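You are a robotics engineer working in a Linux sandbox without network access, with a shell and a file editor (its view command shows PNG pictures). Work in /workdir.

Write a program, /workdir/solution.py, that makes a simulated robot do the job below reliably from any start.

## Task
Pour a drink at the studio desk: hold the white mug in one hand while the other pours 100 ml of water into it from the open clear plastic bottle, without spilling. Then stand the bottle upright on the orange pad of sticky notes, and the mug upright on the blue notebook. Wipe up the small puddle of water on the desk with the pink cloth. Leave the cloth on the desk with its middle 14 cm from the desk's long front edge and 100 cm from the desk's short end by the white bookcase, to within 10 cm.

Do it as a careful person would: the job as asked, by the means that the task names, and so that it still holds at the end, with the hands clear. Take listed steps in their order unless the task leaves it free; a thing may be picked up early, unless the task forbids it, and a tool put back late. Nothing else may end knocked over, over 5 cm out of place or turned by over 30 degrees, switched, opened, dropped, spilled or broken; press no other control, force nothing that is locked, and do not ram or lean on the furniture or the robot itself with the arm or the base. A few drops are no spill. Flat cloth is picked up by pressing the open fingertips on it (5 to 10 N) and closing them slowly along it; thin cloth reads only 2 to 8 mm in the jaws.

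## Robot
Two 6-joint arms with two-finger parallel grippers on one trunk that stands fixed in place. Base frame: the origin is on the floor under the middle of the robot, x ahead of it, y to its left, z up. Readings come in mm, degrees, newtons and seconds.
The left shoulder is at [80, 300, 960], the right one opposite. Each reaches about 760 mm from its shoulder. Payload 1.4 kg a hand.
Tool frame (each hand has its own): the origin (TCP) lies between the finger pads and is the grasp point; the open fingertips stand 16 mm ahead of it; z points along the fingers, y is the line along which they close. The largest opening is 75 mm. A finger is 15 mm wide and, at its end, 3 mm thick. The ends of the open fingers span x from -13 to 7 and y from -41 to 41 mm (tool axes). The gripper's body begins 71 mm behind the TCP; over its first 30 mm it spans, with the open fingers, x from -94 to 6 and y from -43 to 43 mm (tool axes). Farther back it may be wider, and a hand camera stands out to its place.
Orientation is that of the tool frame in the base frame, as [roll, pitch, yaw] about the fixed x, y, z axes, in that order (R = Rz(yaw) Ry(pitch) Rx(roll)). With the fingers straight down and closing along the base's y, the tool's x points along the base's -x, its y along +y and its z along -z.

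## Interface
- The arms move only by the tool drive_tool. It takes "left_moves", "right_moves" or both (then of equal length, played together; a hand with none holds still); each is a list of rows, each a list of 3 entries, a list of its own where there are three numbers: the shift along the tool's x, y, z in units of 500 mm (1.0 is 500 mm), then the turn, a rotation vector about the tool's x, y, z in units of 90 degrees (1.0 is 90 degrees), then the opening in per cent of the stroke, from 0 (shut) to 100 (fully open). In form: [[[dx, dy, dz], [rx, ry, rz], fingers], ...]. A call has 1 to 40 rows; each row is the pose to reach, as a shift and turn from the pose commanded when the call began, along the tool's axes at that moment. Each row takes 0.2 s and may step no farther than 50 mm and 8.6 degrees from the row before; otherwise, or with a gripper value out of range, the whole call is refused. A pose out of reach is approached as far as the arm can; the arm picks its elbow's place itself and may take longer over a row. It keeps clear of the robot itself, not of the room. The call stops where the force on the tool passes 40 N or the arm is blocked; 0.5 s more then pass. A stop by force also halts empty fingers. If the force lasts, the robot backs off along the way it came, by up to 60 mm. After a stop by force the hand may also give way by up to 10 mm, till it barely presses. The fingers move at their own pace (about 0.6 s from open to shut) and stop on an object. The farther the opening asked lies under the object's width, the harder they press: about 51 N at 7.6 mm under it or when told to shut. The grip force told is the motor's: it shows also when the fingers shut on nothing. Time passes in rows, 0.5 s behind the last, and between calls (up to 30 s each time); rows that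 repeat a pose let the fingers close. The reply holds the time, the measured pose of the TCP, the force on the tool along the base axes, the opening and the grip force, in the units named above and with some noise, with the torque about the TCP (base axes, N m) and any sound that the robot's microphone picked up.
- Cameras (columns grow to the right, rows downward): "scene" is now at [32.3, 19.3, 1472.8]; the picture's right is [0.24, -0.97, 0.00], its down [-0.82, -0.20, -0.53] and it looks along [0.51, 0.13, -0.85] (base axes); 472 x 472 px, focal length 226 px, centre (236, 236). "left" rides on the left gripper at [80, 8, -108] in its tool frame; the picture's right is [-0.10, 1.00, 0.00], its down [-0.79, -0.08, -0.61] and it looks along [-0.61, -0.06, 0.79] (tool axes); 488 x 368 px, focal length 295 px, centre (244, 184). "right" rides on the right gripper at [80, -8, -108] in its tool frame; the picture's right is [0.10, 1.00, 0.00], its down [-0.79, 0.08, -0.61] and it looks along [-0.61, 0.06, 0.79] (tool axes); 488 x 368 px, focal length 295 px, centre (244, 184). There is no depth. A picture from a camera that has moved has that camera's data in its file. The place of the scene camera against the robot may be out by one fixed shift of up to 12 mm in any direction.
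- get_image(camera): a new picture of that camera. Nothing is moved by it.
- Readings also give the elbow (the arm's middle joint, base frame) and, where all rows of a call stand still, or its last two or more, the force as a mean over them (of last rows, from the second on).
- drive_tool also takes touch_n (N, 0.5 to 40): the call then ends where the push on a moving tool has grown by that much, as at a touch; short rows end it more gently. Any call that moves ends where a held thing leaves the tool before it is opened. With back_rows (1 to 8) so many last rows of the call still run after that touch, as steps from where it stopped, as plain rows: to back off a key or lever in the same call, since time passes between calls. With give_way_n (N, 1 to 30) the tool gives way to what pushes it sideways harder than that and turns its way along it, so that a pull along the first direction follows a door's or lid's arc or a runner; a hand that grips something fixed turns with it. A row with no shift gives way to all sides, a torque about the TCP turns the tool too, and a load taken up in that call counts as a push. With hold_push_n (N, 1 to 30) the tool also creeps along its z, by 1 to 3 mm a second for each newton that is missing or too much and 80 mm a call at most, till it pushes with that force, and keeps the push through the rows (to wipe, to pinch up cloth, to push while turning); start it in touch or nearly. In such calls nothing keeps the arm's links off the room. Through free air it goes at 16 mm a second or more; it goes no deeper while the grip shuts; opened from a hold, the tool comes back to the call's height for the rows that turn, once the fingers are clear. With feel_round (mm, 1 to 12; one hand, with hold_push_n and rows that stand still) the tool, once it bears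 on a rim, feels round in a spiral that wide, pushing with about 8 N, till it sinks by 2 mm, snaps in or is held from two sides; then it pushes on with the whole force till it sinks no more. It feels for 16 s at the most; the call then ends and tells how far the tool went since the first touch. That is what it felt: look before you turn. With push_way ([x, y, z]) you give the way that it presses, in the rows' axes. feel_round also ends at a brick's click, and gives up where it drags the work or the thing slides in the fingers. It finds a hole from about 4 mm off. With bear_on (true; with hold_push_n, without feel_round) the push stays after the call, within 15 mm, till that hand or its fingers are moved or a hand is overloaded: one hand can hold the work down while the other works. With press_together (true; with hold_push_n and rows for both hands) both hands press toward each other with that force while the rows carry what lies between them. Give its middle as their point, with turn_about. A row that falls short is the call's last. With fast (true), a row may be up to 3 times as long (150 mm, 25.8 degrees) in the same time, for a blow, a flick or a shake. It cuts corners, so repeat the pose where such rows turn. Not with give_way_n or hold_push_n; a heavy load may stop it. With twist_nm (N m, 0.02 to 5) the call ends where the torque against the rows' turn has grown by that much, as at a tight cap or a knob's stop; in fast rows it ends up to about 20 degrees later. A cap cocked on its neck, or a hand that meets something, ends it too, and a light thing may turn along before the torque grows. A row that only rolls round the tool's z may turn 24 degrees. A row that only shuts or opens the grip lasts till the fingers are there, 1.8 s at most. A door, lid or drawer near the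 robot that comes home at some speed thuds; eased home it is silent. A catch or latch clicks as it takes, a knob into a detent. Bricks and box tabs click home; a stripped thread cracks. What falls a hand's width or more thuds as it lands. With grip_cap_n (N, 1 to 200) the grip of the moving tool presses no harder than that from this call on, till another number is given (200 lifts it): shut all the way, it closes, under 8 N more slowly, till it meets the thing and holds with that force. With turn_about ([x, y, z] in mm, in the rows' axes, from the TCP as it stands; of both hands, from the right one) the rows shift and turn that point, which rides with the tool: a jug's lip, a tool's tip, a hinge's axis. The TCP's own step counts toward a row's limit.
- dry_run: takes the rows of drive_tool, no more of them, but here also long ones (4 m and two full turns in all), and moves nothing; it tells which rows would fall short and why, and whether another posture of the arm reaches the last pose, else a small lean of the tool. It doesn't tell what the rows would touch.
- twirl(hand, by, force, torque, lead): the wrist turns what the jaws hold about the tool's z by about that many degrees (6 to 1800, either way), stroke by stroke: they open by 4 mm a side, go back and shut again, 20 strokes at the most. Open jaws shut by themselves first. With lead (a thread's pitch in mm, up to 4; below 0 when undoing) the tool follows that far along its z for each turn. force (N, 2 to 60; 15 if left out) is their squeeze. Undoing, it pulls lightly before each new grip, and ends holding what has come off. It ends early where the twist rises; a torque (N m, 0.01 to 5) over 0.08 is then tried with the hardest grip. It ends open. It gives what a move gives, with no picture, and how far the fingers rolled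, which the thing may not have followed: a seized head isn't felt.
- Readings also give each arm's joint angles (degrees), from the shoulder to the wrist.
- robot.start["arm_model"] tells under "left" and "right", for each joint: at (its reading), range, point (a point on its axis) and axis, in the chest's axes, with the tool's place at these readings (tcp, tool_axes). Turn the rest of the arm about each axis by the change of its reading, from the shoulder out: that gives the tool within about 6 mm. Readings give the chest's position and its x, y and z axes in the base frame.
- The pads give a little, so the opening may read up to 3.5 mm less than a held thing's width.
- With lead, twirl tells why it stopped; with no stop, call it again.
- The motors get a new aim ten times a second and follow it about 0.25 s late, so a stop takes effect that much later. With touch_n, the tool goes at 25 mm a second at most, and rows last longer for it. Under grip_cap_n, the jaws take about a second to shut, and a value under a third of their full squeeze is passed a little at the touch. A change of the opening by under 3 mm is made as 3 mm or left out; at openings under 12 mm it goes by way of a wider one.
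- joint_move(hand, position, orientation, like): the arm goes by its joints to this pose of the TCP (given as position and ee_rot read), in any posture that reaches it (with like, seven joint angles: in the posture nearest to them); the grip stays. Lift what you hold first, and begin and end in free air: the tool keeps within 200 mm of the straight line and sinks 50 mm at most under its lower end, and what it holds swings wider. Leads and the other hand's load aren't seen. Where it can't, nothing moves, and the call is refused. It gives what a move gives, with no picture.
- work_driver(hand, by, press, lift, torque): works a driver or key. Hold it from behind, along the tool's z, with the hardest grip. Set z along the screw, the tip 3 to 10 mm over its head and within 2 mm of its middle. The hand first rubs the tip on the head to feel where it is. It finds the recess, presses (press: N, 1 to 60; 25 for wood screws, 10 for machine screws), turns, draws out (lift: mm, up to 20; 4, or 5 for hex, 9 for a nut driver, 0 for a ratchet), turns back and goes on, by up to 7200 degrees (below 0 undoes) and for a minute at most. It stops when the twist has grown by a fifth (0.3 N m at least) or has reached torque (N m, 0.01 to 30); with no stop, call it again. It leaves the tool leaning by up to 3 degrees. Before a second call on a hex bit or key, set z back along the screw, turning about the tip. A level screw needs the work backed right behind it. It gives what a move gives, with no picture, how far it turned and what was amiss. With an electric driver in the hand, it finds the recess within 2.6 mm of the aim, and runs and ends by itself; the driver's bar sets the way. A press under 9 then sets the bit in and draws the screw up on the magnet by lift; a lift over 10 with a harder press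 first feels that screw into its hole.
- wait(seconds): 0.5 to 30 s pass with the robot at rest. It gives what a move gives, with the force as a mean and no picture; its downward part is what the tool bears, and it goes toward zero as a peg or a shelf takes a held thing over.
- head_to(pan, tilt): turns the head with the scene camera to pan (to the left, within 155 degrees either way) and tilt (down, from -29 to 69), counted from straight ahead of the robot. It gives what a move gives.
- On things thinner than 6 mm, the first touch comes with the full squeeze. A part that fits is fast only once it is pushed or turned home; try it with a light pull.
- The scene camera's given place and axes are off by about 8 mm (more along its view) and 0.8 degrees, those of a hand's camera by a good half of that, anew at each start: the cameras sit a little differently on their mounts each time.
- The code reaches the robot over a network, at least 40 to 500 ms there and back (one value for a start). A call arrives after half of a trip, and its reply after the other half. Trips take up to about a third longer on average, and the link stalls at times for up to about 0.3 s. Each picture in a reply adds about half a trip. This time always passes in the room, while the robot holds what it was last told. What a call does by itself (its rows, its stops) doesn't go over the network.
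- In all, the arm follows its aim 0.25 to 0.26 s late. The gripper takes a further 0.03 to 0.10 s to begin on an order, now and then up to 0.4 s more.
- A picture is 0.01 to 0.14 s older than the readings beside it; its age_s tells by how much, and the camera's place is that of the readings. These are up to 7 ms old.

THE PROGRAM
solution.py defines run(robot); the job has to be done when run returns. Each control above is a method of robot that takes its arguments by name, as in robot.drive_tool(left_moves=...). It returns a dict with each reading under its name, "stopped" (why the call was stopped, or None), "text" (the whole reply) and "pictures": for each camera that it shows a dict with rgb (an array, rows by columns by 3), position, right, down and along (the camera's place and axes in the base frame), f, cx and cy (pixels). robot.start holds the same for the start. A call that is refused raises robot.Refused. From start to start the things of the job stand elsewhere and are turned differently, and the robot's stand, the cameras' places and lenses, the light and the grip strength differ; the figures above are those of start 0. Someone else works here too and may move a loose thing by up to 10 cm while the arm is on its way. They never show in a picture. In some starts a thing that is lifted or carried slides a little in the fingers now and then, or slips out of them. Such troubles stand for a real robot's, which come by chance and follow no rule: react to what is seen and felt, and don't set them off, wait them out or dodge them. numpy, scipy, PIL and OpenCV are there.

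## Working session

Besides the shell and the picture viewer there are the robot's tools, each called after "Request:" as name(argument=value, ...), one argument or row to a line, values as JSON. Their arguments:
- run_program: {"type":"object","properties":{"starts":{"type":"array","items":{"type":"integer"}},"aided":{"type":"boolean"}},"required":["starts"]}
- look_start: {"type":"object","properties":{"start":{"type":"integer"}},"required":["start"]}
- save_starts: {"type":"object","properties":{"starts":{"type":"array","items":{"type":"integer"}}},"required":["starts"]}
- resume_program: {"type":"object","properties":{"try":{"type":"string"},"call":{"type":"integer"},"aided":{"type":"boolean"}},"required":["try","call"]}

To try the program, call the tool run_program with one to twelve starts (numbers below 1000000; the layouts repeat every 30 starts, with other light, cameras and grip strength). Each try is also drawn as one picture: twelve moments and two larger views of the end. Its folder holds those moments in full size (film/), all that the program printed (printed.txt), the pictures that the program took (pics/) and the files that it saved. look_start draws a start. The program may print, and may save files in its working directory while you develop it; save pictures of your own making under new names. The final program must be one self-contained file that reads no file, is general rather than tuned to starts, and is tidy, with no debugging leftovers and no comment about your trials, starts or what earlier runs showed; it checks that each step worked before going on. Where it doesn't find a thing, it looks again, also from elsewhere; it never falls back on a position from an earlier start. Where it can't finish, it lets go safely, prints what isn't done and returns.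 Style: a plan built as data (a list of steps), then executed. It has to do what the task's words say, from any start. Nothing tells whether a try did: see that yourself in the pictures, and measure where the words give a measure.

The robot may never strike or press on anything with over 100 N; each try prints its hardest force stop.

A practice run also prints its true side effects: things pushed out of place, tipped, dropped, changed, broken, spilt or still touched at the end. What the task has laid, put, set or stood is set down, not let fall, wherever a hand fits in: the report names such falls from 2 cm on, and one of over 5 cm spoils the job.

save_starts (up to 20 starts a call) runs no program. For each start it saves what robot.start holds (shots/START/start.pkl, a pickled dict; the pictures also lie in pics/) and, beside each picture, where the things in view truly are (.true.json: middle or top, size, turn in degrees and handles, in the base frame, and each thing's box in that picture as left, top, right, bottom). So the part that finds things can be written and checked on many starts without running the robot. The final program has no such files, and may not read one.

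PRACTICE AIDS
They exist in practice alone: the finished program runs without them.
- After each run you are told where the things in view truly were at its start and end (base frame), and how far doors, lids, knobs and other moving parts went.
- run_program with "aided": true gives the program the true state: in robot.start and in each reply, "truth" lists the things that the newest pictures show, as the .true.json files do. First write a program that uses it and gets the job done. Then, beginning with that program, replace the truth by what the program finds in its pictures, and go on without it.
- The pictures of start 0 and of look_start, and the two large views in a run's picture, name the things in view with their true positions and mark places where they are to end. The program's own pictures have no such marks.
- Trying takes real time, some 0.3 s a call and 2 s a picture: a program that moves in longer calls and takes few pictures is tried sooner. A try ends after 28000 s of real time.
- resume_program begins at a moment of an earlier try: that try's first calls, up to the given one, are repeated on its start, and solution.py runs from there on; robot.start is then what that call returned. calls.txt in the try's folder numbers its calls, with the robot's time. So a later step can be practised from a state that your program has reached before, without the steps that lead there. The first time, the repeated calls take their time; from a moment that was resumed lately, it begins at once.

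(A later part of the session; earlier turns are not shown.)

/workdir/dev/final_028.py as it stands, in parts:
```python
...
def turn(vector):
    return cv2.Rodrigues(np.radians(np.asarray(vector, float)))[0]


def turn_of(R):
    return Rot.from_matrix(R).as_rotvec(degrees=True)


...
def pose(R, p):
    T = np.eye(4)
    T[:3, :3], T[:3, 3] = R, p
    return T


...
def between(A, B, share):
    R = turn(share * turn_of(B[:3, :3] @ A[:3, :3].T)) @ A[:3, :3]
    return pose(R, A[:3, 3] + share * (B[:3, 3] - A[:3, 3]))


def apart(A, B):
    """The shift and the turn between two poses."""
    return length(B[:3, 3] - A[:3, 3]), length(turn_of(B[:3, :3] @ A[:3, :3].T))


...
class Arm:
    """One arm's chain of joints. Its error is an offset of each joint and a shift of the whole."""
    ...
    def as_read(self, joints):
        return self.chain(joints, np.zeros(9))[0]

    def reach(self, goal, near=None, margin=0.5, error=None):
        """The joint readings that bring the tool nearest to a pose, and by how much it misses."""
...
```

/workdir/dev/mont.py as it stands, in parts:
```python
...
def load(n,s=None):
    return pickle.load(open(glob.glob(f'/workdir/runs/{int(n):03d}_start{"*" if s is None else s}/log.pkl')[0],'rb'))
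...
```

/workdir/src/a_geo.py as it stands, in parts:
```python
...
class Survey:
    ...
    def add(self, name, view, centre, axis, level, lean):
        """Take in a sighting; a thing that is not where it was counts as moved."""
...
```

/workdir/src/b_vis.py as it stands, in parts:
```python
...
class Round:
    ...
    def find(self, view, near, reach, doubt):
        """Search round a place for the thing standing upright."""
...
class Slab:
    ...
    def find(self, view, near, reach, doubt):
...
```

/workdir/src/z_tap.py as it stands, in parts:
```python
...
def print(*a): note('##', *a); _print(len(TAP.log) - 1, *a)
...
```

```bash
cd /workdir && cat runs/031_start170/notes.txt | cut -c1-170 | head -50; python3 - <<'E'
import pickle, numpy as np
L=pickle.load(open('runs/031_start170/log.pkl','rb'))
for i,(n,kw,r) in enumerate(L):
    if n=='drive_tool' and 'left_moves' in kw and 18<i<56:
        print(i,len(kw['left_moves']),r['left_joint angles'],r['left_ft_force'],r['left_position'],'STOP' if r['stopped'] else '')
print(L[0][2].get('arm_model',{}).get('left',{}).get('range'))
E
```

```text
4 mug scene 0.8 [ 0.2 -0.  -0.2] [482.6 -17.2] NEW
4 bottle scene 0.72 [ 0.7 -0.1 -0.8] [ 751.2 -104.8] NEW
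4 pad scene 0.9 [  42.9 -209.7    0.9]
4 notebook scene 0.85 [-207.7  177.2    1.8]
11 bottle right 0.69 [-7.5 14.  -3.7] [760.  -89.6] 
11 no mug right 0.24
11 pad right 0.84 [ 8.1  0.8 10. ]
11 bottle right 0.72 [ -6.2 -13.1  -6.2] [762.8 -84. ] 
11 no mug right 0.44
11 pad right 0.85 [-1.   0.3  1.6]
11 bottle right 0.72 [-7.9 -1.   5.9] [763.8 -83. ] 
11 mug right 0.52 [ 0.9 -0.2  5. ] [490.9   0.8] 
11 pad right 0.83 [-5.   1.6  7.9]
11 LEARN right [7.2 1.1 1.4] 0.51 [ -1.   -1.7   0.    0.3  -0.9   3.2  -2.   -1.5 -11.3]
19 mug left 0.92 [  6.2 -23.5  24.8] [491.2  -1.9] 
19 no bottle left 0.3
19 mug left 1.01 [-2.2  1.5  3.1] [490.5  -1.7] 
19 bottle left 0.57 [-8.4 -2.9 -7.6] [755.2 -87.9] 
19 mug left 1.03 [-0.6  2.8  4.8] [491.3  -2.3] 
19 bottle left 0.58 [ 0.6  5.5 -0.7] [754.  -88.1] 
19 LEARN left [ 0.8 -0.5  5.5] 0.53 [ 0.2  0.9 -0.1  4.9  2.1  1.  18.2 -2.3 -4.4]
21 mug left 1.03 [ 1.5 -1.2  6.5] [489.7  -2.2] 
21 GRASP 54.88 80 105
26 mug left 0.83 [8.5 2.4 3.9] [492.3  -7.4] 
27 !! drive_tool stopped in row 1 (left hand): the force on the tool passed its limit at 40 N (the readings are from after the stop); the commanded pose is now the measur
27 ## pour 100 ml into the mug: the left arm stopped: stopped in row 1 (left hand): the force on the tool passed its limit at 40 N (the readings are from after the stop);
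28 !! drive_tool stopped in row 3 (left hand): the force on the tool passed its limit at 40 N (the readings are from after the stop); the commanded pose is now the measur
30 mug left 0.99 [ 11.8  -9.  -28.5] [449.6  23.8] NEW
30 GRASP 154.66 90 100
34 mug left 0.97 [ 0.3 -0.  -0.4] [482.7   2. ] NEW
34 ## pour 100 ml into the mug: the mug is no longer where it was
38 mug left 1.01 [ 5.2 -5.3  7.2] [485.3  -1.2] 
38 GRASP 54.69 80 105
43 mug left 0.84 [ 7.1 -3.6  2.9] [488.7  -5. ] 
44 !! drive_tool stopped in row 2 (left hand): the force on the tool passed its limit at 40 N (the readings are from after the stop); the commanded pose is now the measur
44 ## pour 100 ml into the mug: the left arm stopped: stopped in row 2 (left hand): the force on the tool passed its limit at 40 N (the readings are from after the stop);
48 mug left 1.03 [-1.2 -0.5  6. ] [488.2  -5.4] 
48 GRASP 54.51 80 105
52 !! drive_tool stopped in row 3 (left hand): the force on the tool passed its limit at 40 N (the readings are from after the stop); the commanded pose is now the measur
52 ## pour 100 ml into the mug: the left arm stopped: stopped in row 3 (left hand): the force on the tool passed its limit at 40 N (the readings are from after the stop);
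53 !! drive_tool stopped in row 2 (left hand): the force on the tool passed its limit at 40 N (the readings are from after the stop); the commanded pose is now the measur
55 mug left 0.98 [ 10.7  -8.5 -25.8] [448.3  22.3] NEW
55 GRASP 154.43 90 100
60 mug left 0.97 [ 0.3  0.1 -0.6] [482.3  -2.1] NEW
60 ## pour 100 ml into the mug: the mug is no longer where it was
64 mug left 1.02 [ 2.  -1.4  5.8] [484.   -3.7] 
64 GRASP 54.39 80 105
68 !! drive_tool stopped in row 4 (left hand): the force on the tool passed its limit at 40 N (the readings are from after the stop); the commanded pose is now the measur
68 ## pour 100 ml into the mug: the left arm stopped: stopped in row 4 (left hand): the force on the tool passed its limit at 40 N (the readings are from after the stop);
69 !! drive_tool stopped in row 2 (left hand): the force on the tool passed its limit at 40 N (the readings are from after the stop); the commanded pose is now the measur
20 2 [35.9, 29.6, 0.0, 56.4, 79.3, 88.2, 0.4] [6.1, -3.4, 3.1] [387.7, 55.3, 1023.0] 
22 6 [32.1, 30.9, 0.0, 60.4, 53.3, 89.1, -4.3] [0.2, -0.7, 1.7] [488.5, 32.1, 1019.7] 
23 5 [31.6, 56.9, 0.0, 36.0, 70.3, 87.3, -4.6] [-11.4, 7.2, -2.5] [497.4, 26.1, 909.3] 
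24 1 [31.8, 58.9, 0.0, 33.3, 73.0, 87.3, -4.2] [-6.4, 4.2, -2.8] [493.3, 26.4, 903.6] 
25 1 [31.5, 59.9, 0.0, 30.5, 71.9, 87.6, -4.4] [-11.3, 6.4, -3.9] [505.6, 22.3, 908.2] 
27 1 [31.3, 66.2, 0.0, 29.5, 69.0, 87.0, -5.1] [-10.6, 6.7, -6.3] [512.3, 19.0, 858.8] STOP
28 19 [31.3, 67.3, 0.0, 30.1, 69.5, 86.9, -5.1] [9.0, -5.2, -0.3] [506.7, 22.0, 846.5] STOP
29 10 [35.7, 27.4, 0.0, 58.6, 72.6, 88.0, -1.1] [6.8, -3.5, 5.1] [404.8, 46.1, 1031.7] 
31 26 [31.1, 21.8, 0.0, 73.4, 68.1, 86.6, 94.7] [5.0, -2.6, 2.1] [408.5, 27.2, 1016.5] 
32 5 [31.4, 34.0, 0.0, 76.6, 63.2, 87.5, 94.6] [-3.9, 2.5, 0.0] [414.8, 23.1, 912.4] 
33 1 [31.2, 34.2, 0.0, 76.6, 63.5, 87.2, 94.8] [-4.5, 2.1, -0.9] [414.5, 24.2, 910.9] 
35 12 [31.0, 22.7, 0.0, 72.7, 69.6, 86.6, 94.3] [-0.5, -0.2, -2.5] [406.4, 29.5, 1012.0] 
36 1 [30.9, 22.7, 0.0, 72.7, 69.5, 86.6, 94.3] [1.5, -1.2, -0.1] [406.8, 29.5, 1012.1] 
37 26 [35.5, 27.8, 0.0, 60.7, 71.3, 88.0, -1.1] [-3.4, 3.4, -2.4] [405.7, 47.7, 1019.1] 
39 5 [31.6, 29.2, 0.0, 63.6, 51.3, 88.6, -5.3] [1.4, -1.5, 2.7] [487.4, 37.3, 1017.6] 
40 6 [31.0, 57.8, 0.0, 32.5, 72.3, 86.8, -5.6] [-7.2, 4.1, -2.0] [501.6, 28.3, 917.1] 
41 2 [31.3, 60.4, 0.0, 32.7, 72.9, 87.0, -5.3] [1.6, -0.3, -2.2] [495.9, 29.6, 893.1] 
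42 3 [31.0, 59.0, 0.0, 28.7, 70.8, 87.1, -5.4] [-10.8, 5.0, -5.3] [517.0, 19.8, 926.2] 
44 2 [31.1, 63.7, 0.0, 28.8, 69.2, 86.8, -5.7] [5.6, -4.3, 0.3] [518.1, 18.3, 884.0] STOP
45 16 [31.5, 28.5, 0.0, 61.9, 52.3, 88.1, -4.9] [7.1, -3.8, 3.4] [487.2, 36.5, 1032.5] 
46 8 [31.4, 28.0, 0.0, 61.5, 53.3, 88.1, -4.9] [-1.5, 1.3, -2.5] [484.5, 38.8, 1037.3] 
47 5 [35.4, 28.4, 0.0, 57.0, 72.6, 87.4, -1.4] [-2.2, 2.2, -2.4] [410.0, 43.4, 1032.4] 
49 4 [31.5, 30.0, 0.0, 62.7, 51.2, 88.2, -5.6] [-6.5, 4.5, -4.0] [490.4, 35.1, 1016.9] 
50 5 [31.0, 61.9, 0.0, 23.3, 75.5, 86.6, -5.8] [-7.9, 4.8, -2.5] [511.6, 21.8, 923.6] 
51 2 [31.3, 65.5, 0.0, 20.7, 68.9, 87.0, -5.4] [-17.7, 11.8, -7.9] [538.3, 4.0, 909.1] 
52 7 [31.2, 65.9, 0.0, 26.9, 63.6, 87.2, -5.4] [-18.5, 10.8, -6.7] [541.3, 4.6, 878.2] STOP
53 18 [31.2, 67.2, 0.0, 29.5, 65.6, 87.1, -5.4] [11.3, -7.2, 1.2] [524.0, 14.3, 851.3] STOP
54 10 [35.6, 29.0, 0.0, 57.6, 72.7, 88.1, -1.4] [8.4, -5.4, 4.6] [409.4, 44.3, 1025.7] 
[[-148.0, 173.0], [-88.0, 118.0], [0.0, 0.0], [2.0, 175.0], [-88.0, 88.0], [2.0, 178.0], [-118.0, 118.0]]
```

```bash
cd /workdir && cat > dev/cmd.py <<'E'
import sys, pickle, numpy as np
from scipy.spatial.transform import Rotation as Rot
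np.set_printoptions(precision=1,suppress=True,linewidth=200)
L=pickle.load(open(f'runs/{sys.argv[1]}/log.pkl','rb')); h=sys.argv[2]; a,b=int(sys.argv[3]),int(sys.argv[4])
def meas(r):
    T=np.eye(4); T[:3,:3]=Rot.from_euler('xyz',r[h+'_ee_rot'],degrees=True).as_matrix(); T[:3,3]=r[h+'_position']; return T
C=meas(L[0][2])
for i,(n,kw,r) in enumerate(L):
    if n!='drive_tool' or h+'_moves' not in kw: continue
    P=[]
    for s,w,_ in kw[h+'_moves']:
        D=np.eye(4); D[:3,:3]=Rot.from_rotvec(np.array(w)*90,degrees=True).as_matrix(); D[:3,3]=np.array(s)*500; P.append(C@D)
    M=meas(r)
    if a<=i<=b:
        print(i,len(P),'cmd',P[-1][:3,3],'meas-cmd',M[:3,3]-P[-1][:3,3],Rot.from_matrix(M[:3,:3]@P[-1][:3,:3].T).as_rotvec(degrees=True),'z',np.array([p[2,3] for p in P[:4]]),r['clock'])
        if '-t' in sys.argv: print('    ',r['text'].split('clock')[0][:400].replace('\n',' '))
    C=M if r['stopped'] else P[-1]
E
python3 dev/cmd.py 031_start170 left 13 29 -t
```

```text
14 22 cmd [ 442.3   79.6 1008.2] meas-cmd [19.8 -9.   5.5] [-2.7 -5.   0.5] z [ 999.8 1000.  1000.6 1001.4] 34.5
     
16 13 cmd [ 377.6   27.5 1006.8] meas-cmd [ 22.1 -17.8  -6.3] [-4.4 -4.7 -0.1] z [1008.2 1007.8 1007.3 1006.7] 38.0
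     
18 7 cmd [ 392.1   71.  1020.6] meas-cmd [ 20.3 -14.9  -3.9] [-2.7 -4.4  0.1] z [1009.6 1011.4 1013.8 1016.3] 40.4
     
20 2 cmd [ 385.7   53.4 1025.7] meas-cmd [ 2.   1.9 -2.7] [0.5 0.3 0.2] z [1022.7 1025.7] 47.9
     
22 6 cmd [ 489.5   33.4 1012.4] meas-cmd [-1.  -1.3  7.3] [-0.4 -0.3 -0.2] z [1021.1 1013.2 1011.  1010.7] 50.8
     
23 5 cmd [496.1  27.2 902.9] meas-cmd [ 1.3 -1.1  6.4] [-0.7 -1.5 -0.1] z [1004.3  976.3  941.8  913.8] 52.5
     
24 1 cmd [494.8  25.6 902.7] meas-cmd [-1.5  0.8  0.9] [-0.5 -0.2 -0.4] z [902.7] 53.4
     
25 1 cmd [500.   27.2 906.4] meas-cmd [ 5.6 -4.9  1.8] [-1.4 -1.7 -0. ] z [906.4] 54.3
     
27 1 cmd [501.8  27.1 887.9] meas-cmd [ 10.5  -8.1 -29.1] [-0.8 -1.9  0.1] z [887.9] 56.4
     
28 19 cmd [ 488.6   36.5 1020.8] meas-cmd [  18.1  -14.5 -174.3] [10.6 20.5 -0.1] z [863.1 866.4 871.8 878.9] 57.5
     
29 10 cmd [ 404.8   45.2 1024.4] meas-cmd [0.  0.9 7.3] [-0.4 -0.7 -0.2] z [854.3 868.2 889.7 916. ] 60.2
     
```

```bash
cd /workdir && python3 - <<'E'
import pickle, numpy as np
L=pickle.load(open('runs/031_start170/log.pkl','rb'))
for i in (1,14,16,18): print(i,L[i][2]['left_joint angles'],L[i][2]['left_ft_force'],L[i][2]['left_elbow'])
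print(L[27][1]); print(L[27][2]['text'][:1200])
E
python3 dev/cmd.py 031_start170 left 0 13;python3 dev/cmd.py 031_start170 left 30 56; python3 dev/cmd.py 026_start123 left 0 30
```

```text
1 [-25.2, 16.1, 0.0, 81.9, 82.4, 90.2, 0.0] [1.9, 0.3, 0.7] [144.0, 340.0, 1213.8]
14 [29.7, 39.6, 0.0, 42.9, 79.2, 82.5, -29.4] [-7.3, 4.3, -6.2] [222.9, 207.0, 1163.8]
16 [40.2, 39.5, 0.0, 45.7, 81.2, 96.6, 29.7] [-4.1, 3.5, -6.7] [203.1, 178.9, 1163.9]
18 [34.9, 35.3, 0.0, 48.8, 81.2, 90.5, -0.1] [7.5, -4.4, 1.3] [202.1, 200.8, 1174.9]
{'left_moves': [[[0.007144531329167421, 0.002609257338569023, 0.036423314768323736], [0.014533927418773707, 0.024257858011058838, 0.002673974270207677], 100.0]]}
clock: 56.4
left_position: [512.3, 19.0, 858.8]
left_ee_rot: [-178.4, 15.5, 143.4]
left_ft_force: [-10.6, 6.7, -6.3]
left_wrist_torque: [-0.1, -0.21, 0.02]
left_width: 75.1
left_grip_force: 0.1
left_joint angles: [31.3, 66.2, 0.0, 29.5, 69.0, 87.0, -5.1]
left_elbow: [282.9, 164.0, 1066.9]
right_position: [309.0, -473.1, 1004.4]
right_ee_rot: [-179.0, -1.7, 149.2]
right_ft_force: [-0.1, 2.1, -1.4]
right_wrist_torque: [-0.01, 0.06, 0.03]
right_width: 75.1
right_grip_force: 0.0
right_joint angles: [-33.8, 18.7, 0.0, 77.6, 85.5, 91.1, -3.0]
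right_elbow: [147.1, -358.1, 1210.1]
left joints allow a turn about the tool's z of: [110.0, -120.0]
chest position: [0.0, -0.0, 959.9]
chest axes: [[1.0, 0.0, 0.0], [0.0, 1.0, 0.0], [0.0, 0.0, 1.0]]
head pan, tilt: [0.0, 44.9]
stops so far: 1, the hardest at 40 N
stopped in row 1 (left hand): the force on the tool passed its limit at 40 N (the readings are from after the stop); the commanded pose is now the measured one
1 9 cmd [ 330.4  428.1 1004.4] meas-cmd [-0.3 -0.5 -5.5] [-0.5  0.8 -0.4] z [892.8 902.8 918.1 937. ] 2.4
31 26 cmd [ 409.6   27.6 1011.4] meas-cmd [-1.1 -0.4  5.1] [-0.2 -1.2 -0.3] z [1026.5 1027.1 1026.7 1026.1] 68.4
32 5 cmd [415.6  22.3 900.1] meas-cmd [-0.8  0.8 12.3] [-0.9 -1.3  0. ] z [993.3 966.4 933.4 906.8] 70.1
33 1 cmd [413.8  24.7 898.5] meas-cmd [ 0.7 -0.5 12.4] [-0.9 -2.1 -0.3] z [898.5] 71.0
35 12 cmd [ 407.9   28.7 1011.6] meas-cmd [-1.5  0.8  0.4] [-0.  -0.5  0.2] z [909.5 914.4 922.2 933.8] 76.8
36 1 cmd [ 408.    28.7 1009. ] meas-cmd [-1.2  0.8  3.1] [-0.3 -0.9  0.2] z [1009.] 77.7
37 26 cmd [ 408.3   45.8 1009.7] meas-cmd [-2.6  1.9  9.4] [-1.  -1.2  0.6] z [1007.9 1004.6 1000.7 1000.8] 83.8
39 5 cmd [ 490.6   37.7 1001.1] meas-cmd [-3.2 -0.4 16.5] [-1.1 -1.6  0. ] z [1004.  1001.8 1000.5 1000.8] 86.2
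40 6 cmd [498.2  30.7 896.3] meas-cmd [ 3.4 -2.4 20.8] [-1.6 -3.   0.1] z [997.5 977.7 950.6 923.5] 88.1
41 2 cmd [494.6  30.  890.5] meas-cmd [ 1.3 -0.4  2.6] [-0.8 -1.  -0.1] z [893.9 890.5] 89.2
42 3 cmd [500.4  31.4 913.4] meas-cmd [ 16.6 -11.6  12.8] [-3.3 -5.   0.2] z [900.9 909.2 913.4] 90.5
44 2 cmd [487.7  32.2 878. ] meas-cmd [ 30.4 -13.9   6. ] [-4.2 -7.5  0.6] z [891.9 878. ] 92.5
45 16 cmd [ 486.4   37.7 1019.6] meas-cmd [ 0.8 -1.2 12.9] [-0.8 -0.4 -0. ] z [888.6 892.4 898.6 906.5] 96.5
46 8 cmd [ 487.5   37.  1032.7] meas-cmd [-3.   1.8  4.6] [-0.2  0.5  0.1] z [1021.5 1023.4 1025.2 1027.1] 98.8
47 5 cmd [ 412.6   40.4 1019.2] meas-cmd [-2.6  3.  13.2] [-0.5 -0.7 -0.1] z [1032.4 1027.2 1022.4 1019.9] 100.5
49 4 cmd [ 495.9   35.2 1003.2] meas-cmd [-5.5 -0.1 13.7] [-0.7 -0.2 -0.1] z [1015.5 1009.2 1004.6 1003.2] 103.0
50 5 cmd [509.3  25.2 901.6] meas-cmd [ 2.3 -3.4 22. ] [-1.7 -2.7  0.1] z [996.7 970.8 938.9 912.9] 104.7
51 2 cmd [503.1  26.1 892.1] meas-cmd [ 35.2 -22.1  17. ] [-6.1 -9.3 -0.1] z [897.4 892.1] 105.8
52 7 cmd [475.   45.7 908.6] meas-cmd [ 66.3 -41.1 -30.4] [ -8.6 -14.8   0.4] z [891.8 894.1 897.6 904.7] 106.9
53 18 cmd [ 488.3   35.5 1019.6] meas-cmd [  35.7  -21.2 -168.3] [ 8.4 16.4  0.3] z [882.8 886.  891.2 898. ] 107.9
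54 10 cmd [ 408.8   44.8 1024.1] meas-cmd [ 0.6 -0.5  1.6] [ 0.2  0.  -0.2] z [859.  872.8 894.  919.9] 110.6
56 26 cmd [ 410.8   27.8 1015.9] meas-cmd [-1.9 -0.7 -0.9] [ 0.5 -0.2 -0.7] z [1025.2 1025.2 1024.9 1024.4] 118.8
1 9 cmd [ 331.4  426.4 1004.3] meas-cmd [ 0.5 -0.6 -5.1] [-0.1  0.7 -0.3] z [893.5 903.4 918.7 937.4] 2.4
14 19 cmd [ 477.1  180.5 1007.7] meas-cmd [-1.1  2.8  2. ] [ 0.3 -0.2  0.5] z [ 999.9 1000.2 1000.6 1001.2] 36.4
16 13 cmd [ 447.2  111.7 1007.6] meas-cmd [0.  1.5 0.2] [-0.3  0.3 -0.2] z [1007.6 1007.6 1007.5 1007.6] 40.0
18 7 cmd [ 454.   151.3 1012. ] meas-cmd [ 0.5 -1.7 -5.5] [0.7 0.5 0.3] z [1009.9 1010.3 1010.8 1011.3] 42.4
20 1 cmd [ 451.3  148.4 1021.3] meas-cmd [ 1.   0.6 -7.4] [ 0.2  0.7 -0.1] z [1021.3] 48.0
22 13 cmd [ 506.8  148.8 1008.7] meas-cmd [ 0.1 -0.9 -3.4] [ 0.5  0.5 -0.5] z [1017.2 1016.4 1015.3 1013.9] 52.3
23 6 cmd [511.3 145.8 898. ] meas-cmd [-0.   1.1  4.4] [-0.4 -0.4 -0.1] z [997.2 978.9 954.  929.1] 54.2
24 1 cmd [512.5 145.4 896. ] meas-cmd [-1.1  1.6  4.5] [-0.4 -0.2  0. ] z [896.] 55.1
25 1 cmd [513.6 144.9 896.1] meas-cmd [-0.8  2.1  4.5] [-0.1 -0.2  0.2] z [896.1] 56.0
27 1 cmd [517.7 147.7 882. ] meas-cmd [ 0.2 -0.8  5.6] [ 0.2 -0.9 -0. ] z [882.] 57.8
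28 1 cmd [510.9 146.6 881.2] meas-cmd [-1.8  1.3 -5.1] [ 0.3  0.4 -0.1] z [881.2] 58.9
29 2 cmd [518.3 147.4 896.5] meas-cmd [ 0.3 -0.6 -1.9] [ 0.2 -0.3  0.1] z [891.5 896.5] 60.0
```

```bash
cd /workdir && cat > solution.py <<'E'
def run(robot):
    r=robot.start
    print(r['clock'],r['left_joint angles'],r['left_position'],r['left_ft_force'])
    for k in range(14):
        r=robot.wait(seconds=0.5)
        print(r['clock'],r['left_joint angles'],r['left_position'],r['left_ft_force'])
E
```

```text
(no output)
```

Request:
resume_program(
  try="031_start170",
  call=14,
)

```text
start 170: the program ran to its end; ended at 51 s after 14 calls; force stops 0; side effects: none; picture: runs/032_start170/film.png
truly, at the start (base frame, mm): mug middle [483.0, 20.0, 797.0], turned 107.0 degrees; water bottle middle [760.0, -84.0, 856.0], turned 12.0 degrees; sticky notes middle [612.0, -190.0, 755.0], turned -64.0 degrees; blue notebook middle [358.0, 196.0, 758.0], turned 107.0 degrees; pink microfibre cloth middle [516.0, 594.0, 756.0], its own corners [[428.0, 523.0, 752.0], [438.0, 519.0, 754.0], [440.0, 519.0, 757.0], [434.0, 533.0, 763.0]], 28% lying open; desk side leaf top [785.0, -233.0, 750.0], turned -45.0 degrees; notebook cover middle [358.0, 197.0, 767.0], turned to -0.0 degrees (shut 0.0, open 178.0); ratchet screwdriver middle [295.0, 398.0, 768.0], turned -123.0 degrees; knob controller middle [234.0, 618.0, 832.0], turned -46.0 degrees; controller stand middle [242.0, 621.0, 820.0], turned -45.0 degrees; battery charger middle [771.0, 92.0, 765.0], turned -45.0 degrees
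truly, at the end (base frame, mm): mug middle [483.0, 20.0, 797.0], turned 107.0 degrees; water bottle middle [760.0, -84.0, 856.0], turned 12.0 degrees; sticky notes middle [612.0, -190.0, 755.0], turned -64.0 degrees; blue notebook middle [358.0, 196.0, 758.0], turned 107.0 degrees; pink microfibre cloth middle [516.0, 594.0, 756.0], its own corners [[428.0, 523.0, 752.0], [438.0, 519.0, 754.0], [440.0, 519.0, 757.0], [434.0, 533.0, 763.0]], 28% lying open; desk side leaf top [785.0, -233.0, 750.0], turned -45.0 degrees; notebook cover middle [358.0, 197.0, 767.0], turned to -0.0 degrees (shut 0.0, open 178.0); lid middle [728.0, -7.0, 756.0], turned -45.0 degrees; charger switch middle [758.0, 48.0, 775.0], slid to 0.0 (shut 0.0, open 10.0); battery charger middle [771.0, 92.0, 765.0], turned -45.0 degrees; ratchet screwdriver middle [295.0, 398.0, 768.0], turned -123.0 degrees; rechargeable cell middle [801.0, 12.0, 757.0], turned -59.0 degrees
truly, parts that move: notebook cover turns from 0 (shut) to 178 (open) degrees: -0 at the start, -0 to -0 on the way, -0 at the end; delete key slides from 0 (shut) to 1 (open) mm: -0 at the start, -0 to -0 on the way, -0 at the end; enter key slides from 0 (shut) to 1 (open) mm: -0 at the start, -0 to -0 on the way, -0 at the end; second shift key slides from 0 (shut) to 1 (open) mm: -0 at the start, -0 to -0 on the way, -0 at the end; charger switch slides from 0 (shut) to 10 (open) mm: 0 at the start, 0 to 0 on the way, 0 at the end
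34.5 [29.7, 39.6, 0.0, 42.9, 79.2, 82.5, -29.4] [462.3, 70.6, 1013.5] [-7.6, 4.5, -6.0]
35.6 [29.7, 39.6, 0.0, 42.9, 79.2, 82.5, -29.4] [462.3, 70.5, 1013.5] [-7.1, 3.8, -6.7]
36.8 [29.7, 39.6, 0.0, 42.9, 79.2, 82.5, -29.4] [462.3, 70.5, 1013.5] [-8.2, 4.3, -5.7]
38.0 [29.7, 39.6, 0.0, 42.9, 79.2, 82.5, -29.4] [462.3, 70.4, 1013.6] [-7.0, 4.2, -6.0]
39.2 [29.7, 39.6, 0.0, 42.9, 79.2, 82.5, -29.4] [462.3, 70.3, 1013.6] [-6.6, 3.9, -6.2]
40.4 [29.7, 39.6, 0.0, 42.9, 79.2, 82.5, -29.4] [462.4, 70.3, 1013.6] [-7.1, 3.6, -5.2]
41.5 [29.7, 39.6, 0.0, 42.9, 79.2, 82.5, -29.4] [462.4, 70.2, 1013.6] [-8.0, 3.5, -6.5]
42.7 [29.7, 39.6, 0.0, 42.8, 79.2, 82.5, -29.4] [462.4, 70.2, 1013.6] [-6.8, 2.9, -5.5]
43.9 [29.7, 39.6, 0.0, 42.8, 79.2, 82.5, -29.5] [462.4, 70.1, 1013.6] [-6.3, 4.1, -6.2]
45.0 [29.7, 39.6, 0.0, 42.8, 79.2, 82.5, -29.5] [462.4, 70.1, 1013.6] [-6.9, 4.0, -5.4]
46.2 [29.7, 39.6, 0.0, 42.8, 79.2, 82.5, -29.5] [462.4, 70.1, 1013.7] [-6.2, 3.0, -6.2]
47.4 [29.7, 39.6, 0.0, 42.8, 79.2, 82.5, -29.5] [462.2, 70.1, 1013.9] [-5.8, 3.8, -6.2]
48.8 [29.7, 39.6, 0.0, 42.8, 79.2, 82.5, -29.5] [462.3, 70.1, 1013.9] [-6.3, 2.8, -5.5]
49.9 [29.7, 39.6, 0.0, 42.8, 79.2, 82.5, -29.5] [462.3, 70.0, 1013.9] [-6.1, 2.9, -5.6]
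51.1 [29.7, 39.6, 0.0, 42.8, 79.2, 82.5, -29.5] [462.3, 70.0, 1013.9] [-6.6, 4.2, -5.7]
```

```bash
cd /workdir && cat > dev/cmdj.py <<'E'
import sys, pickle, numpy as np, importlib.util
from scipy.spatial.transform import Rotation as Rot
spec=importlib.util.spec_from_file_location('s','dev/final_028.py'); S=importlib.util.module_from_spec(spec); spec.loader.exec_module(S)
np.set_printoptions(precision=1,suppress=True,linewidth=200)
def trace(run,h):
    L=pickle.load(open(f'runs/{run}/log.pkl','rb'))
    arm=S.Arm(L[0][2],h)
    def meas(r): return S.pose(Rot.from_euler('xyz',r[h+'_ee_rot'],degrees=True).as_matrix(),r[h+'_position'])
    C=meas(L[0][2])
    for i,(n,kw,r) in enumerate(L):
        if n!='drive_tool' or h+'_moves' not in kw: continue
        P=[C@S.pose(S.turn(np.array(w)*90),np.array(s)*500) for s,w,_ in kw[h+'_moves']]
        M=meas(r); q=np.array(r[h+'_joint angles'])[S.Arm.TURNING]
        qc,miss=arm.reach(P[-1],q,-5)
        yield i,len(P),qc,q,miss,r,S.apart(arm.as_read(q),M),arm,P
        C=M if r['stopped'] else P[-1]
if __name__=='__main__':
    a,b=int(sys.argv[3]),int(sys.argv[4])
    for i,n,qc,q,miss,r,fk,arm,P in trace(sys.argv[1],sys.argv[2]):
        if a<=i<=b: print(i,n,'cmd',qc,'meas-cmd',q-qc,'%.1f'%miss,'fk %.1f %.1f'%fk,r[sys.argv[2]+'_ft_force'],'STOP'*bool(r['stopped']))
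E
python3 dev/cmdj.py 031_start170 left 0 56; echo; python3 dev/cmdj.py 025_start140 left 0 34
```

```text
1 9 cmd [-25.2  15.5  81.3  82.7  90.3   0.4] meas-cmd [ 0.   0.6  0.6 -0.3 -0.1 -0.4] 0.0 fk 0.3 0.0 [1.9, 0.3, 0.7] 
14 22 cmd [ 29.9  40.2  42.4  84.7  82.3 -29.7] meas-cmd [-0.2 -0.6  0.5 -5.5  0.2  0.3] 0.0 fk 0.4 0.1 [-7.3, 4.3, -6.2] 
16 13 cmd [40.4 40.1 43.  89.7 97.  30. ] meas-cmd [-0.2 -0.6  2.7 -8.5 -0.4 -0.3] 0.0 fk 0.5 0.2 [-4.1, 3.5, -6.7] 
18 7 cmd [34.7 34.8 48.4 87.2 90.1 -0.3] meas-cmd [ 0.2  0.5  0.4 -6.   0.4  0.2] 0.0 fk 0.1 0.0 [7.5, -4.4, 1.3] 
20 2 cmd [36.2 29.  56.6 79.1 88.   0.6] meas-cmd [-0.3  0.6 -0.2  0.2  0.2 -0.2] 0.0 fk 0.6 0.1 [6.1, -3.4, 3.1] 
22 6 cmd [32.  31.  61.7 52.3 89.2 -4.4] meas-cmd [ 0.1 -0.1 -1.3  1.  -0.1  0.1] 0.0 fk 0.1 0.1 [0.2, -0.7, 1.7] 
23 5 cmd [31.5 59.1 33.2 72.5 87.1 -4.6] meas-cmd [ 0.1 -2.2  2.8 -2.2  0.2 -0. ] 0.0 fk 0.4 0.0 [-11.4, 7.2, -2.5] 
24 1 cmd [31.9 61.1 29.1 75.2 87.8 -3.9] meas-cmd [-0.1 -2.2  4.2 -2.2 -0.5 -0.3] 0.0 fk 0.6 0.2 [-6.4, 4.2, -2.8] 
25 1 cmd [31.5 61.2 28.1 75.1 87.8 -4.6] meas-cmd [-0.  -1.3  2.4 -3.2 -0.2  0.2] 0.0 fk 0.4 0.1 [-11.3, 6.4, -3.9] 
27 1 cmd [31.1 70.4 14.  82.3 86.6 -5.3] meas-cmd [  0.2  -4.2  15.5 -13.3   0.4   0.2] 0.1 fk 0.5 0.0 [-10.6, 6.7, -6.3] STOP
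28 19 cmd [31.6 29.4 62.8 51.6 88.5 -5.6] meas-cmd [ -0.3  37.9 -32.7  17.9  -1.6   0.5] 0.0 fk 0.8 0.1 [9.0, -5.2, -0.3] STOP
29 10 cmd [35.8 28.  59.3 72.2 88.  -0.8] meas-cmd [-0.1 -0.6 -0.7  0.4 -0.  -0.3] 0.0 fk 0.2 0.1 [6.8, -3.5, 5.1] 
31 26 cmd [30.8 22.8 72.9 68.6 86.2 94.8] meas-cmd [ 0.3 -1.   0.5 -0.5  0.4 -0.1] 0.0 fk 0.3 0.1 [5.0, -2.6, 2.1] 
32 5 cmd [31.5 36.3 75.6 63.6 87.6 94.6] meas-cmd [-0.1 -2.3  1.  -0.4 -0.1 -0. ] 0.0 fk 0.4 0.1 [-3.9, 2.5, 0.0] 
33 1 cmd [31.1 36.6 75.5 64.4 86.9 94.9] meas-cmd [ 0.1 -2.4  1.1 -0.9  0.3 -0.1] 0.0 fk 0.3 0.1 [-4.5, 2.1, -0.9] 
35 12 cmd [30.8 23.6 71.4 70.4 86.3 94. ] meas-cmd [ 0.2 -0.9  1.3 -0.8  0.3  0.3] 0.0 fk 0.4 0.1 [-0.5, -0.2, -2.5] 
36 1 cmd [30.8 23.9 71.5 70.4 86.3 94. ] meas-cmd [ 0.1 -1.2  1.2 -0.9  0.3  0.3] 0.0 fk 0.3 0.1 [1.5, -1.2, -0.1] 
37 26 cmd [35.5 30.1 59.2 72.2 88.  -1.6] meas-cmd [ 0.  -2.3  1.5 -0.9  0.   0.5] 0.0 fk 0.3 0.1 [-3.4, 3.4, -2.4] 
39 5 cmd [31.4 31.4 63.2 51.5 88.5 -5.6] meas-cmd [ 0.2 -2.2  0.4 -0.2  0.1  0.3] 0.0 fk 0.4 0.1 [1.4, -1.5, 2.7] 
40 6 cmd [30.9 61.9 29.1 75.  86.5 -5.8] meas-cmd [ 0.1 -4.1  3.4 -2.7  0.3  0.2] 0.0 fk 0.6 0.1 [-7.2, 4.1, -2.0] 
41 2 cmd [31.4 62.9 28.5 75.9 87.2 -5.1] meas-cmd [-0.1 -2.5  4.2 -3.  -0.2 -0.2] 0.0 fk 0.2 0.1 [1.6, -0.3, -2.2] 
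42 3 cmd [31.  61.  26.9 76.5 87.2 -5.8] meas-cmd [ 0.  -2.   1.8 -5.7 -0.1  0.4] 0.0 fk 0.6 0.1 [-10.8, 5.0, -5.3] 
44 2 cmd [31.4 66.2 24.9 79.3 86.4 -5.9] meas-cmd [ -0.3  -2.5   3.9 -10.1   0.4   0.2] 0.0 fk 0.4 0.0 [5.6, -4.3, 0.3] STOP
45 16 cmd [31.5 28.2 65.  50.3 88.4 -5.2] meas-cmd [-0.   0.3 -3.1  2.  -0.3  0.3] 0.0 fk 0.3 0.1 [7.1, -3.8, 3.4] 
46 8 cmd [31.5 28.2 62.4 51.9 88.4 -5.2] meas-cmd [-0.1 -0.2 -0.9  1.4 -0.3  0.3] 0.0 fk 0.3 0.1 [-1.5, 1.3, -2.5] 
47 5 cmd [35.5 29.5 58.4 71.1 87.4 -1.2] meas-cmd [-0.1 -1.1 -1.4  1.5 -0.  -0.2] 0.0 fk 0.2 0.1 [-2.2, 2.2, -2.4] 
49 4 cmd [31.3 31.2 63.7 49.6 88.6 -5.9] meas-cmd [ 0.2 -1.2 -1.   1.6 -0.4  0.3] 0.0 fk 0.4 0.1 [-6.5, 4.5, -4.0] 
50 5 cmd [30.9 67.1 17.7 79.  86.7 -6. ] meas-cmd [ 0.1 -5.2  5.6 -3.5 -0.1  0.2] 0.0 fk 0.6 0.1 [-7.9, 4.8, -2.5] 
51 2 cmd [31.4 70.  14.  82.1 87.4 -5.3] meas-cmd [ -0.1  -4.5   6.7 -13.2  -0.4  -0.1] 0.2 fk 0.4 0.1 [-17.7, 11.8, -7.9] 
52 7 cmd [31.  68.  14.  90.7 86.8 -6. ] meas-cmd [  0.2  -2.1  12.9 -27.1   0.4   0.6] 1.5 fk 0.6 0.1 [-18.5, 10.8, -6.7] STOP
53 18 cmd [31.7 29.6 62.7 51.7 88.4 -5.9] meas-cmd [ -0.5  37.6 -33.2  13.9  -1.3   0.5] 0.0 fk 0.4 0.1 [11.3, -7.2, 1.2] STOP
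54 10 cmd [35.5 28.4 58.8 71.8 88.  -1.2] meas-cmd [ 0.1  0.6 -1.2  0.9  0.1 -0.2] 0.0 fk 0.8 0.2 [8.4, -5.4, 4.6] 
56 26 cmd [30.6 21.8 73.6 67.5 86.1 94.3] meas-cmd [ 0.4 -0.   0.1  0.   0.3 -0.4] 0.0 fk 0.5 0.1 [-2.6, 0.9, -1.4] 

1 9 cmd [-25.3  15.5  81.2  82.8  90.3   0.3] meas-cmd [ 0.3  0.7  0.6 -0.3  0.1 -0.3] 0.0 fk 0.2 0.1 [0.1, -0.1, -2.2] 
14 22 cmd [ 29.6  39.8  42.9  84.6  82.3 -29.5] meas-cmd [-0.3 -0.4  0.2 -5.4  0.2  0.4] 0.0 fk 0.8 0.1 [-7.7, 4.6, -6.2] 
16 13 cmd [39.8 39.5 43.5 89.4 97.1 29.8] meas-cmd [-0.2 -0.4  2.5 -8.2 -0.5 -0.3] 0.0 fk 0.3 0.1 [-0.4, 1.8, -5.1] 
18 7 cmd [34.2 34.6 47.9 86.8 90.  -0.4] meas-cmd [ 0.2  1.  -0.1 -5.8  0.3  0.6] 0.0 fk 0.4 0.1 [-1.7, 1.0, -4.4] 
20 2 cmd [36.5 28.3 57.3 78.5 88.6  2.2] meas-cmd [-0.3  0.9 -0.2  0.   0.2 -0.2] 0.0 fk 0.7 0.1 [-1.5, 2.1, -1.8] 
22 26 cmd [31.8 27.6 64.5 66.3 87.2 97.7] meas-cmd [ 0.   0.6 -0.5  0.4  0.  -0.6] 0.0 fk 0.4 0.1 [3.3, -1.1, 1.0] 
23 5 cmd [32.6 45.5 57.9 70.8 88.9 98. ] meas-cmd [-0.1 -1.1  1.2 -0.8 -0.4 -0. ] 0.0 fk 0.2 0.1 [-8.3, 4.7, -2.9] 
24 1 cmd [32.1 46.  57.4 70.9 88.6 97.2] meas-cmd [ 0.2 -0.7  0.8 -0.5 -0.2  0.3] 0.0 fk 0.7 0.1 [-7.8, 4.4, -2.0] 
26 1 cmd [32.  45.1 61.5 66.8 88.1 97.9] meas-cmd [ 0.2  0.4 -0.6  0.6  0.2 -0.2] 0.0 fk 0.2 0.0 [2.1, -1.4, 0.5] 
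28 6 cmd [31.9 47.7 69.1 57.6 88.1 97.2] meas-cmd [ 0.2 -0.7 -0.2  0.1  0.1  0.5] 0.0 fk 0.6 0.1 [1.0, -0.1, 2.9] 
30 8 cmd [31.9 47.7 69.1 57.6 88.1 97.2] meas-cmd [ 0.2 -0.6  0.3 -0.5  0.3  0.6] 0.0 fk 0.3 0.1 [-1.1, 1.4, 1.4] 
32 7 cmd [31.9 44.  63.  64.2 88.1 97.4] meas-cmd [0.1 2.1 1.2 0.1 0.3 0.3] 0.0 fk 0.3 0.0 [-2.5, 1.6, -6.5] 
33 1 cmd [32.3 43.5 62.9 63.3 88.  98.1] meas-cmd [-0.   2.2  0.3  0.7  0.5 -0.3] 0.0 fk 0.6 0.1 [10.8, -6.4, -1.4] 
34 1 cmd [31.9 43.3 63.8 64.  87.7 98.1] meas-cmd [ 0.1  2.1 -0.1  0.8  0.7 -0.2] 0.0 fk 0.4 0.0 [6.4, -3.7, -3.0] 
```

```bash
cd /workdir
python3 - <<'E'
import pickle, glob, sys, numpy as np
sys.path.insert(0,'dev')
L=pickle.load(open('runs/031_start170/log.pkl','rb'))
for i in (14,16,23,42,51):
    t=L[i][2]['text']; print(i,t[t.find('head pan'):].replace('\n',' | ')[:300], L[i][2]['left_wrist_torque'])
from cmdj import *
rows=[]
for d in sorted(glob.glob('runs/02[156]_*')+glob.glob('runs/01[5-7]_*')):
    for h in ('left','right'):
        try:
            for i,n,qc,q,miss,r,fk,arm,P in trace(d[5:],h):
                rows.append((d[5:],h,i,qc,q-qc))
        except Exception as e: pass
pickle.dump(rows,open('dev/rows.pkl','wb'))
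print(len(rows))
hi=[r for r in rows if r[3][3]>70 and r[1]=='left']
import collections
B=collections.defaultdict(list)
for r in hi: B[(int(r[3][2]//10*10),int(r[3][3]//4*4))].append(r[4][3])
for k in sorted(B): print(k,len(B[k]),'med %.1f min %.1f'%(np.median(B[k]),min(B[k])))
E
```

```text
14 head pan, tilt: [0.0, 44.9] [-0.33, -0.57, 0.04]
16 head pan, tilt: [0.0, 44.9] [-0.59, -0.63, -0.03]
23 head pan, tilt: [0.0, 44.9] [-0.05, -0.02, -0.07]
42 head pan, tilt: [0.0, 44.9] | stops so far: 2, the hardest at 40 N [-0.35, -0.55, 0.01]
51 head pan, tilt: [0.0, 44.9] | stops so far: 3, the hardest at 40 N [-0.77, -1.24, -0.01]
4052
(10, 80) 11 med -0.9 min -2.7
(10, 84) 13 med -3.3 min -5.8
(10, 88) 4 med -6.9 min -9.4
(10, 92) 14 med -8.2 min -10.8
(20, 68) 4 med 0.2 min -2.1
(20, 72) 8 med 0.6 min -0.6
(20, 76) 8 med -0.4 min -2.2
(20, 80) 17 med -0.3 min -4.9
(20, 84) 30 med -0.5 min -5.8
(20, 88) 24 med -1.4 min -4.9
(30, 68) 7 med 0.2 min -4.2
(30, 72) 11 med 0.1 min -2.1
(30, 76) 9 med -0.6 min -1.9
(30, 80) 27 med -0.2 min -4.0
(30, 84) 72 med -0.1 min -3.0
(30, 88) 9 med -0.9 min -2.1
(40, 68) 4 med -0.2 min -0.5
(40, 72) 28 med 0.2 min -0.8
(40, 76) 30 med -0.1 min -1.4
(40, 80) 38 med 0.1 min -3.4
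(40, 84) 26 med -0.0 min -5.8
(40, 88) 2 med -4.7 min -8.2
(50, 68) 2 med -0.7 min -0.8
(50, 72) 28 med -0.1 min -1.6
(50, 76) 67 med 0.0 min -0.9
(50, 80) 28 med -0.0 min -0.7
(50, 84) 1 med -0.3 min -0.3
(60, 68) 28 med -0.1 min -1.0
(60, 72) 20 med 0.0 min -1.1
(60, 76) 11 med -0.2 min -0.6
(60, 80) 3 med -0.0 min -1.0
(60, 84) 43 med -0.0 min -1.7
(60, 88) 2 med -0.2 min -0.2
(70, 68) 5 med 0.1 min -0.3
(70, 72) 12 med -0.1 min -0.5
(70, 76) 3 med -0.0 min -0.2
(70, 80) 29 med -0.0 min -2.3
(70, 84) 56 med -0.2 min -1.7
(70, 88) 1 med -0.7 min -0.7
(80, 68) 7 med 0.2 min -0.6
(80, 72) 1 med -0.5 min -0.5
(80, 76) 5 med 0.1 min -0.5
(80, 80) 47 med -0.3 min -1.0
(80, 84) 3 med -0.4 min -2.7
(90, 68) 7 med 0.1 min -0.2
(90, 72) 11 med -0.3 min -0.5
(100, 68) 4 med 0.3 min 0.1
(100, 72) 7 med -0.2 min -0.4
(100, 76) 9 med -0.3 min -2.0
(100, 80) 1 med -0.3 min -0.3
(110, 68) 7 med 0.2 min -1.1
(110, 72) 11 med 0.1 min -0.4
(110, 76) 4 med -0.3 min -0.5
```

```bash
cd /workdir && python3 - <<'E'
import pickle, numpy as np, collections
np.set_printoptions(precision=1,suppress=True,linewidth=200)
rows=pickle.load(open('dev/rows.pkl','rb'))
bad=[r for r in rows if r[1]=='left' and r[4][3]<-3]
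print(collections.Counter(r[0] for r in bad))
seen=set()
for r in bad:
    k=(r[0],tuple((r[3]//8).astype(int)))
    if k in seen: continue
    seen.add(k); print(r[0],r[2],r[3],r[4])
print('right',collections.Counter(r[0] for r in rows if r[1]=='right' and abs(r[4][3])>6))
E
```

```text
Counter({'015_start13': 16, '016_start7': 12, '025_start143': 4, '025_start133': 3, '025_start140': 3, '017_start18': 2, '017_start4': 2})
015_start13 23 [29.1 64.5 22.5 88.9 88.7 86. ] [-0.2 -1.4  1.7 -3.9 -0.  -0.4]
015_start13 24 [28.7 63.5 24.1 91.1 88.  86.1] [ 0.  -2.1  5.8 -4.9  0.2 -0.2]
015_start13 27 [28.3 68.8 14.  92.7 87.7 84.5] [-0.2 -5.7 11.9 -7.3 -0.2  0.9]
015_start13 29 [28.8 69.  14.  92.2 88.5 84.5] [-0.6 -5.1 13.5 -6.6 -0.9  0.3]
015_start13 31 [28.8 68.  27.4 82.3 88.8 83.7] [-0.6 -3.7 10.5 -4.2 -0.9  0.9]
015_start13 277 [-30.8  69.6  31.8  70.2  86.7  -0.2] [-1.9 -5.5 10.5 -4.2  1.3 -0.9]
015_start13 279 [-31.1  71.   39.7  62.5  86.6  -0.8] [-1.7 -5.1  9.  -3.7  1.4 -0.7]
015_start13 280 [-30.8  73.2  39.8  62.9  86.5  -0.2] [-1.9 -6.7  8.4 -3.8  1.6 -1.1]
015_start13 293 [31.9 66.  42.1 60.9 88.2 45.4] [-0.3 -2.5  8.1 -3.2 -0.8  0.8]
015_start13 295 [31.8 56.5 17.8 86.7 87.  44.9] [-0.4 -6.1 13.2 -5.6 -0.3  1.1]
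016_start7 51 [30.  67.4 17.2 87.7 89.3  6.8] [-0.1 -1.2  2.  -5.8 -0.1 -0.1]
016_start7 52 [29.6 68.1 15.3 93.  88.7  6.1] [  0.2  -4.2   9.5 -10.    0.3   0.1]
016_start7 56 [29.2 68.3 17.4 93.  89.2  6.6] [ 0.3 -3.6 10.9 -9.1 -0.7 -0.8]
016_start7 59 [29.  65.2 33.5 80.2 89.3  6. ] [ 0.2 -1.1  4.2 -3.3 -0.7 -0.6]
016_start7 232 [-32.9  68.3  17.7  87.1  88.7  -0.5] [ 0.1 -3.1  6.4 -3.9 -0.2  0. ]
017_start18 54 [28.5 64.6 23.5 89.8 91.5 45.4] [ 0.1 -2.2  4.9 -3.9  0.2  0.1]
017_start4 225 [23.5 51.2 25.8 84.2 88.8 37.2] [ 0.2 -0.5  9.2 -5.8  0.1  0.2]
017_start4 226 [24.7 31.3 48.7 80.1 90.4 -2.5] [-0.2  1.2  5.1 -3.4 -0.2  0.3]
025_start133 24 [29.  62.9 24.2 90.1 88.1 86. ] [-0.2 -1.9  5.1 -4.1  0.2  0.4]
025_start133 25 [29.  67.3 18.5 92.2 88.7 86.7] [-0.2 -4.2  7.8 -6.8 -0.1 -0.1]
025_start140 14 [ 29.6  39.8  42.9  84.6  82.3 -29.5] [-0.3 -0.4  0.2 -5.4  0.2  0.4]
025_start140 16 [39.8 39.5 43.5 89.4 97.1 29.8] [-0.2 -0.4  2.5 -8.2 -0.5 -0.3]
025_start140 18 [34.2 34.6 47.9 86.8 90.  -0.4] [ 0.2  1.  -0.1 -5.8  0.3  0.6]
025_start143 32 [ 45.6  70.   14.   87.4 106.2  59.9] [-0.2 -3.7  6.9 -3.3 -0.1  0.3]
right Counter({'017_start23': 3})
```

```bash
cd /workdir && python3 - <<'E'
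import pickle, sys, numpy as np
sys.path.insert(0,'dev')
from cmdj import *
L=pickle.load(open('runs/031_start170/log.pkl','rb'))
C=[P[-1] for i,n,qc,q,miss,r,fk,arm,P in trace('031_start170','left') if i==14][0]
start={k:L[0][2][k] for k in ('arm_model','chest position')}
src=open('dev/final_028.py').read().split('# ---------------------------------------------------------------- pictures')[0]
open('solution.py','w').write(src+f'''
START={start!r}
C=np.array({C.tolist()!r})
def run(robot):
    global C
    np.set_printoptions(precision=1,suppress=True,linewidth=200)
    arm=Arm(START,'left')
    def go(q,n):
        global C
        G=arm.as_read(np.array(q,float))
        steps=[np.linalg.inv(C)@between(C,G,(k+1)/n) for k in range(n)]
        rows=[[(T[:3,3]/500).tolist(),(turn_of(T[:3,:3])/90).tolist(),100] for T in steps]
        r=robot.drive_tool(left_moves=rows); C=G
        m=np.array(r['left_joint angles'])[Arm.TURNING]
        print(q[:4],m-q,r['left_ft_force'],r['stopped'] or '')
        assert not r['stopped']
    print(robot.dry_run(left_moves=[[[0,0,0],[0,0,0],100]])['text'][:400])
    for base in ([30,40,42.4],[30,25,68],[0,40,42.4],[-20,40,42.4],[30,50,32]):
        for k,w in enumerate((66,74,80,86)):
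            go(base+[w,90,0],12 if k==0 else 4)
''')
E
```

```text
(no output)
```

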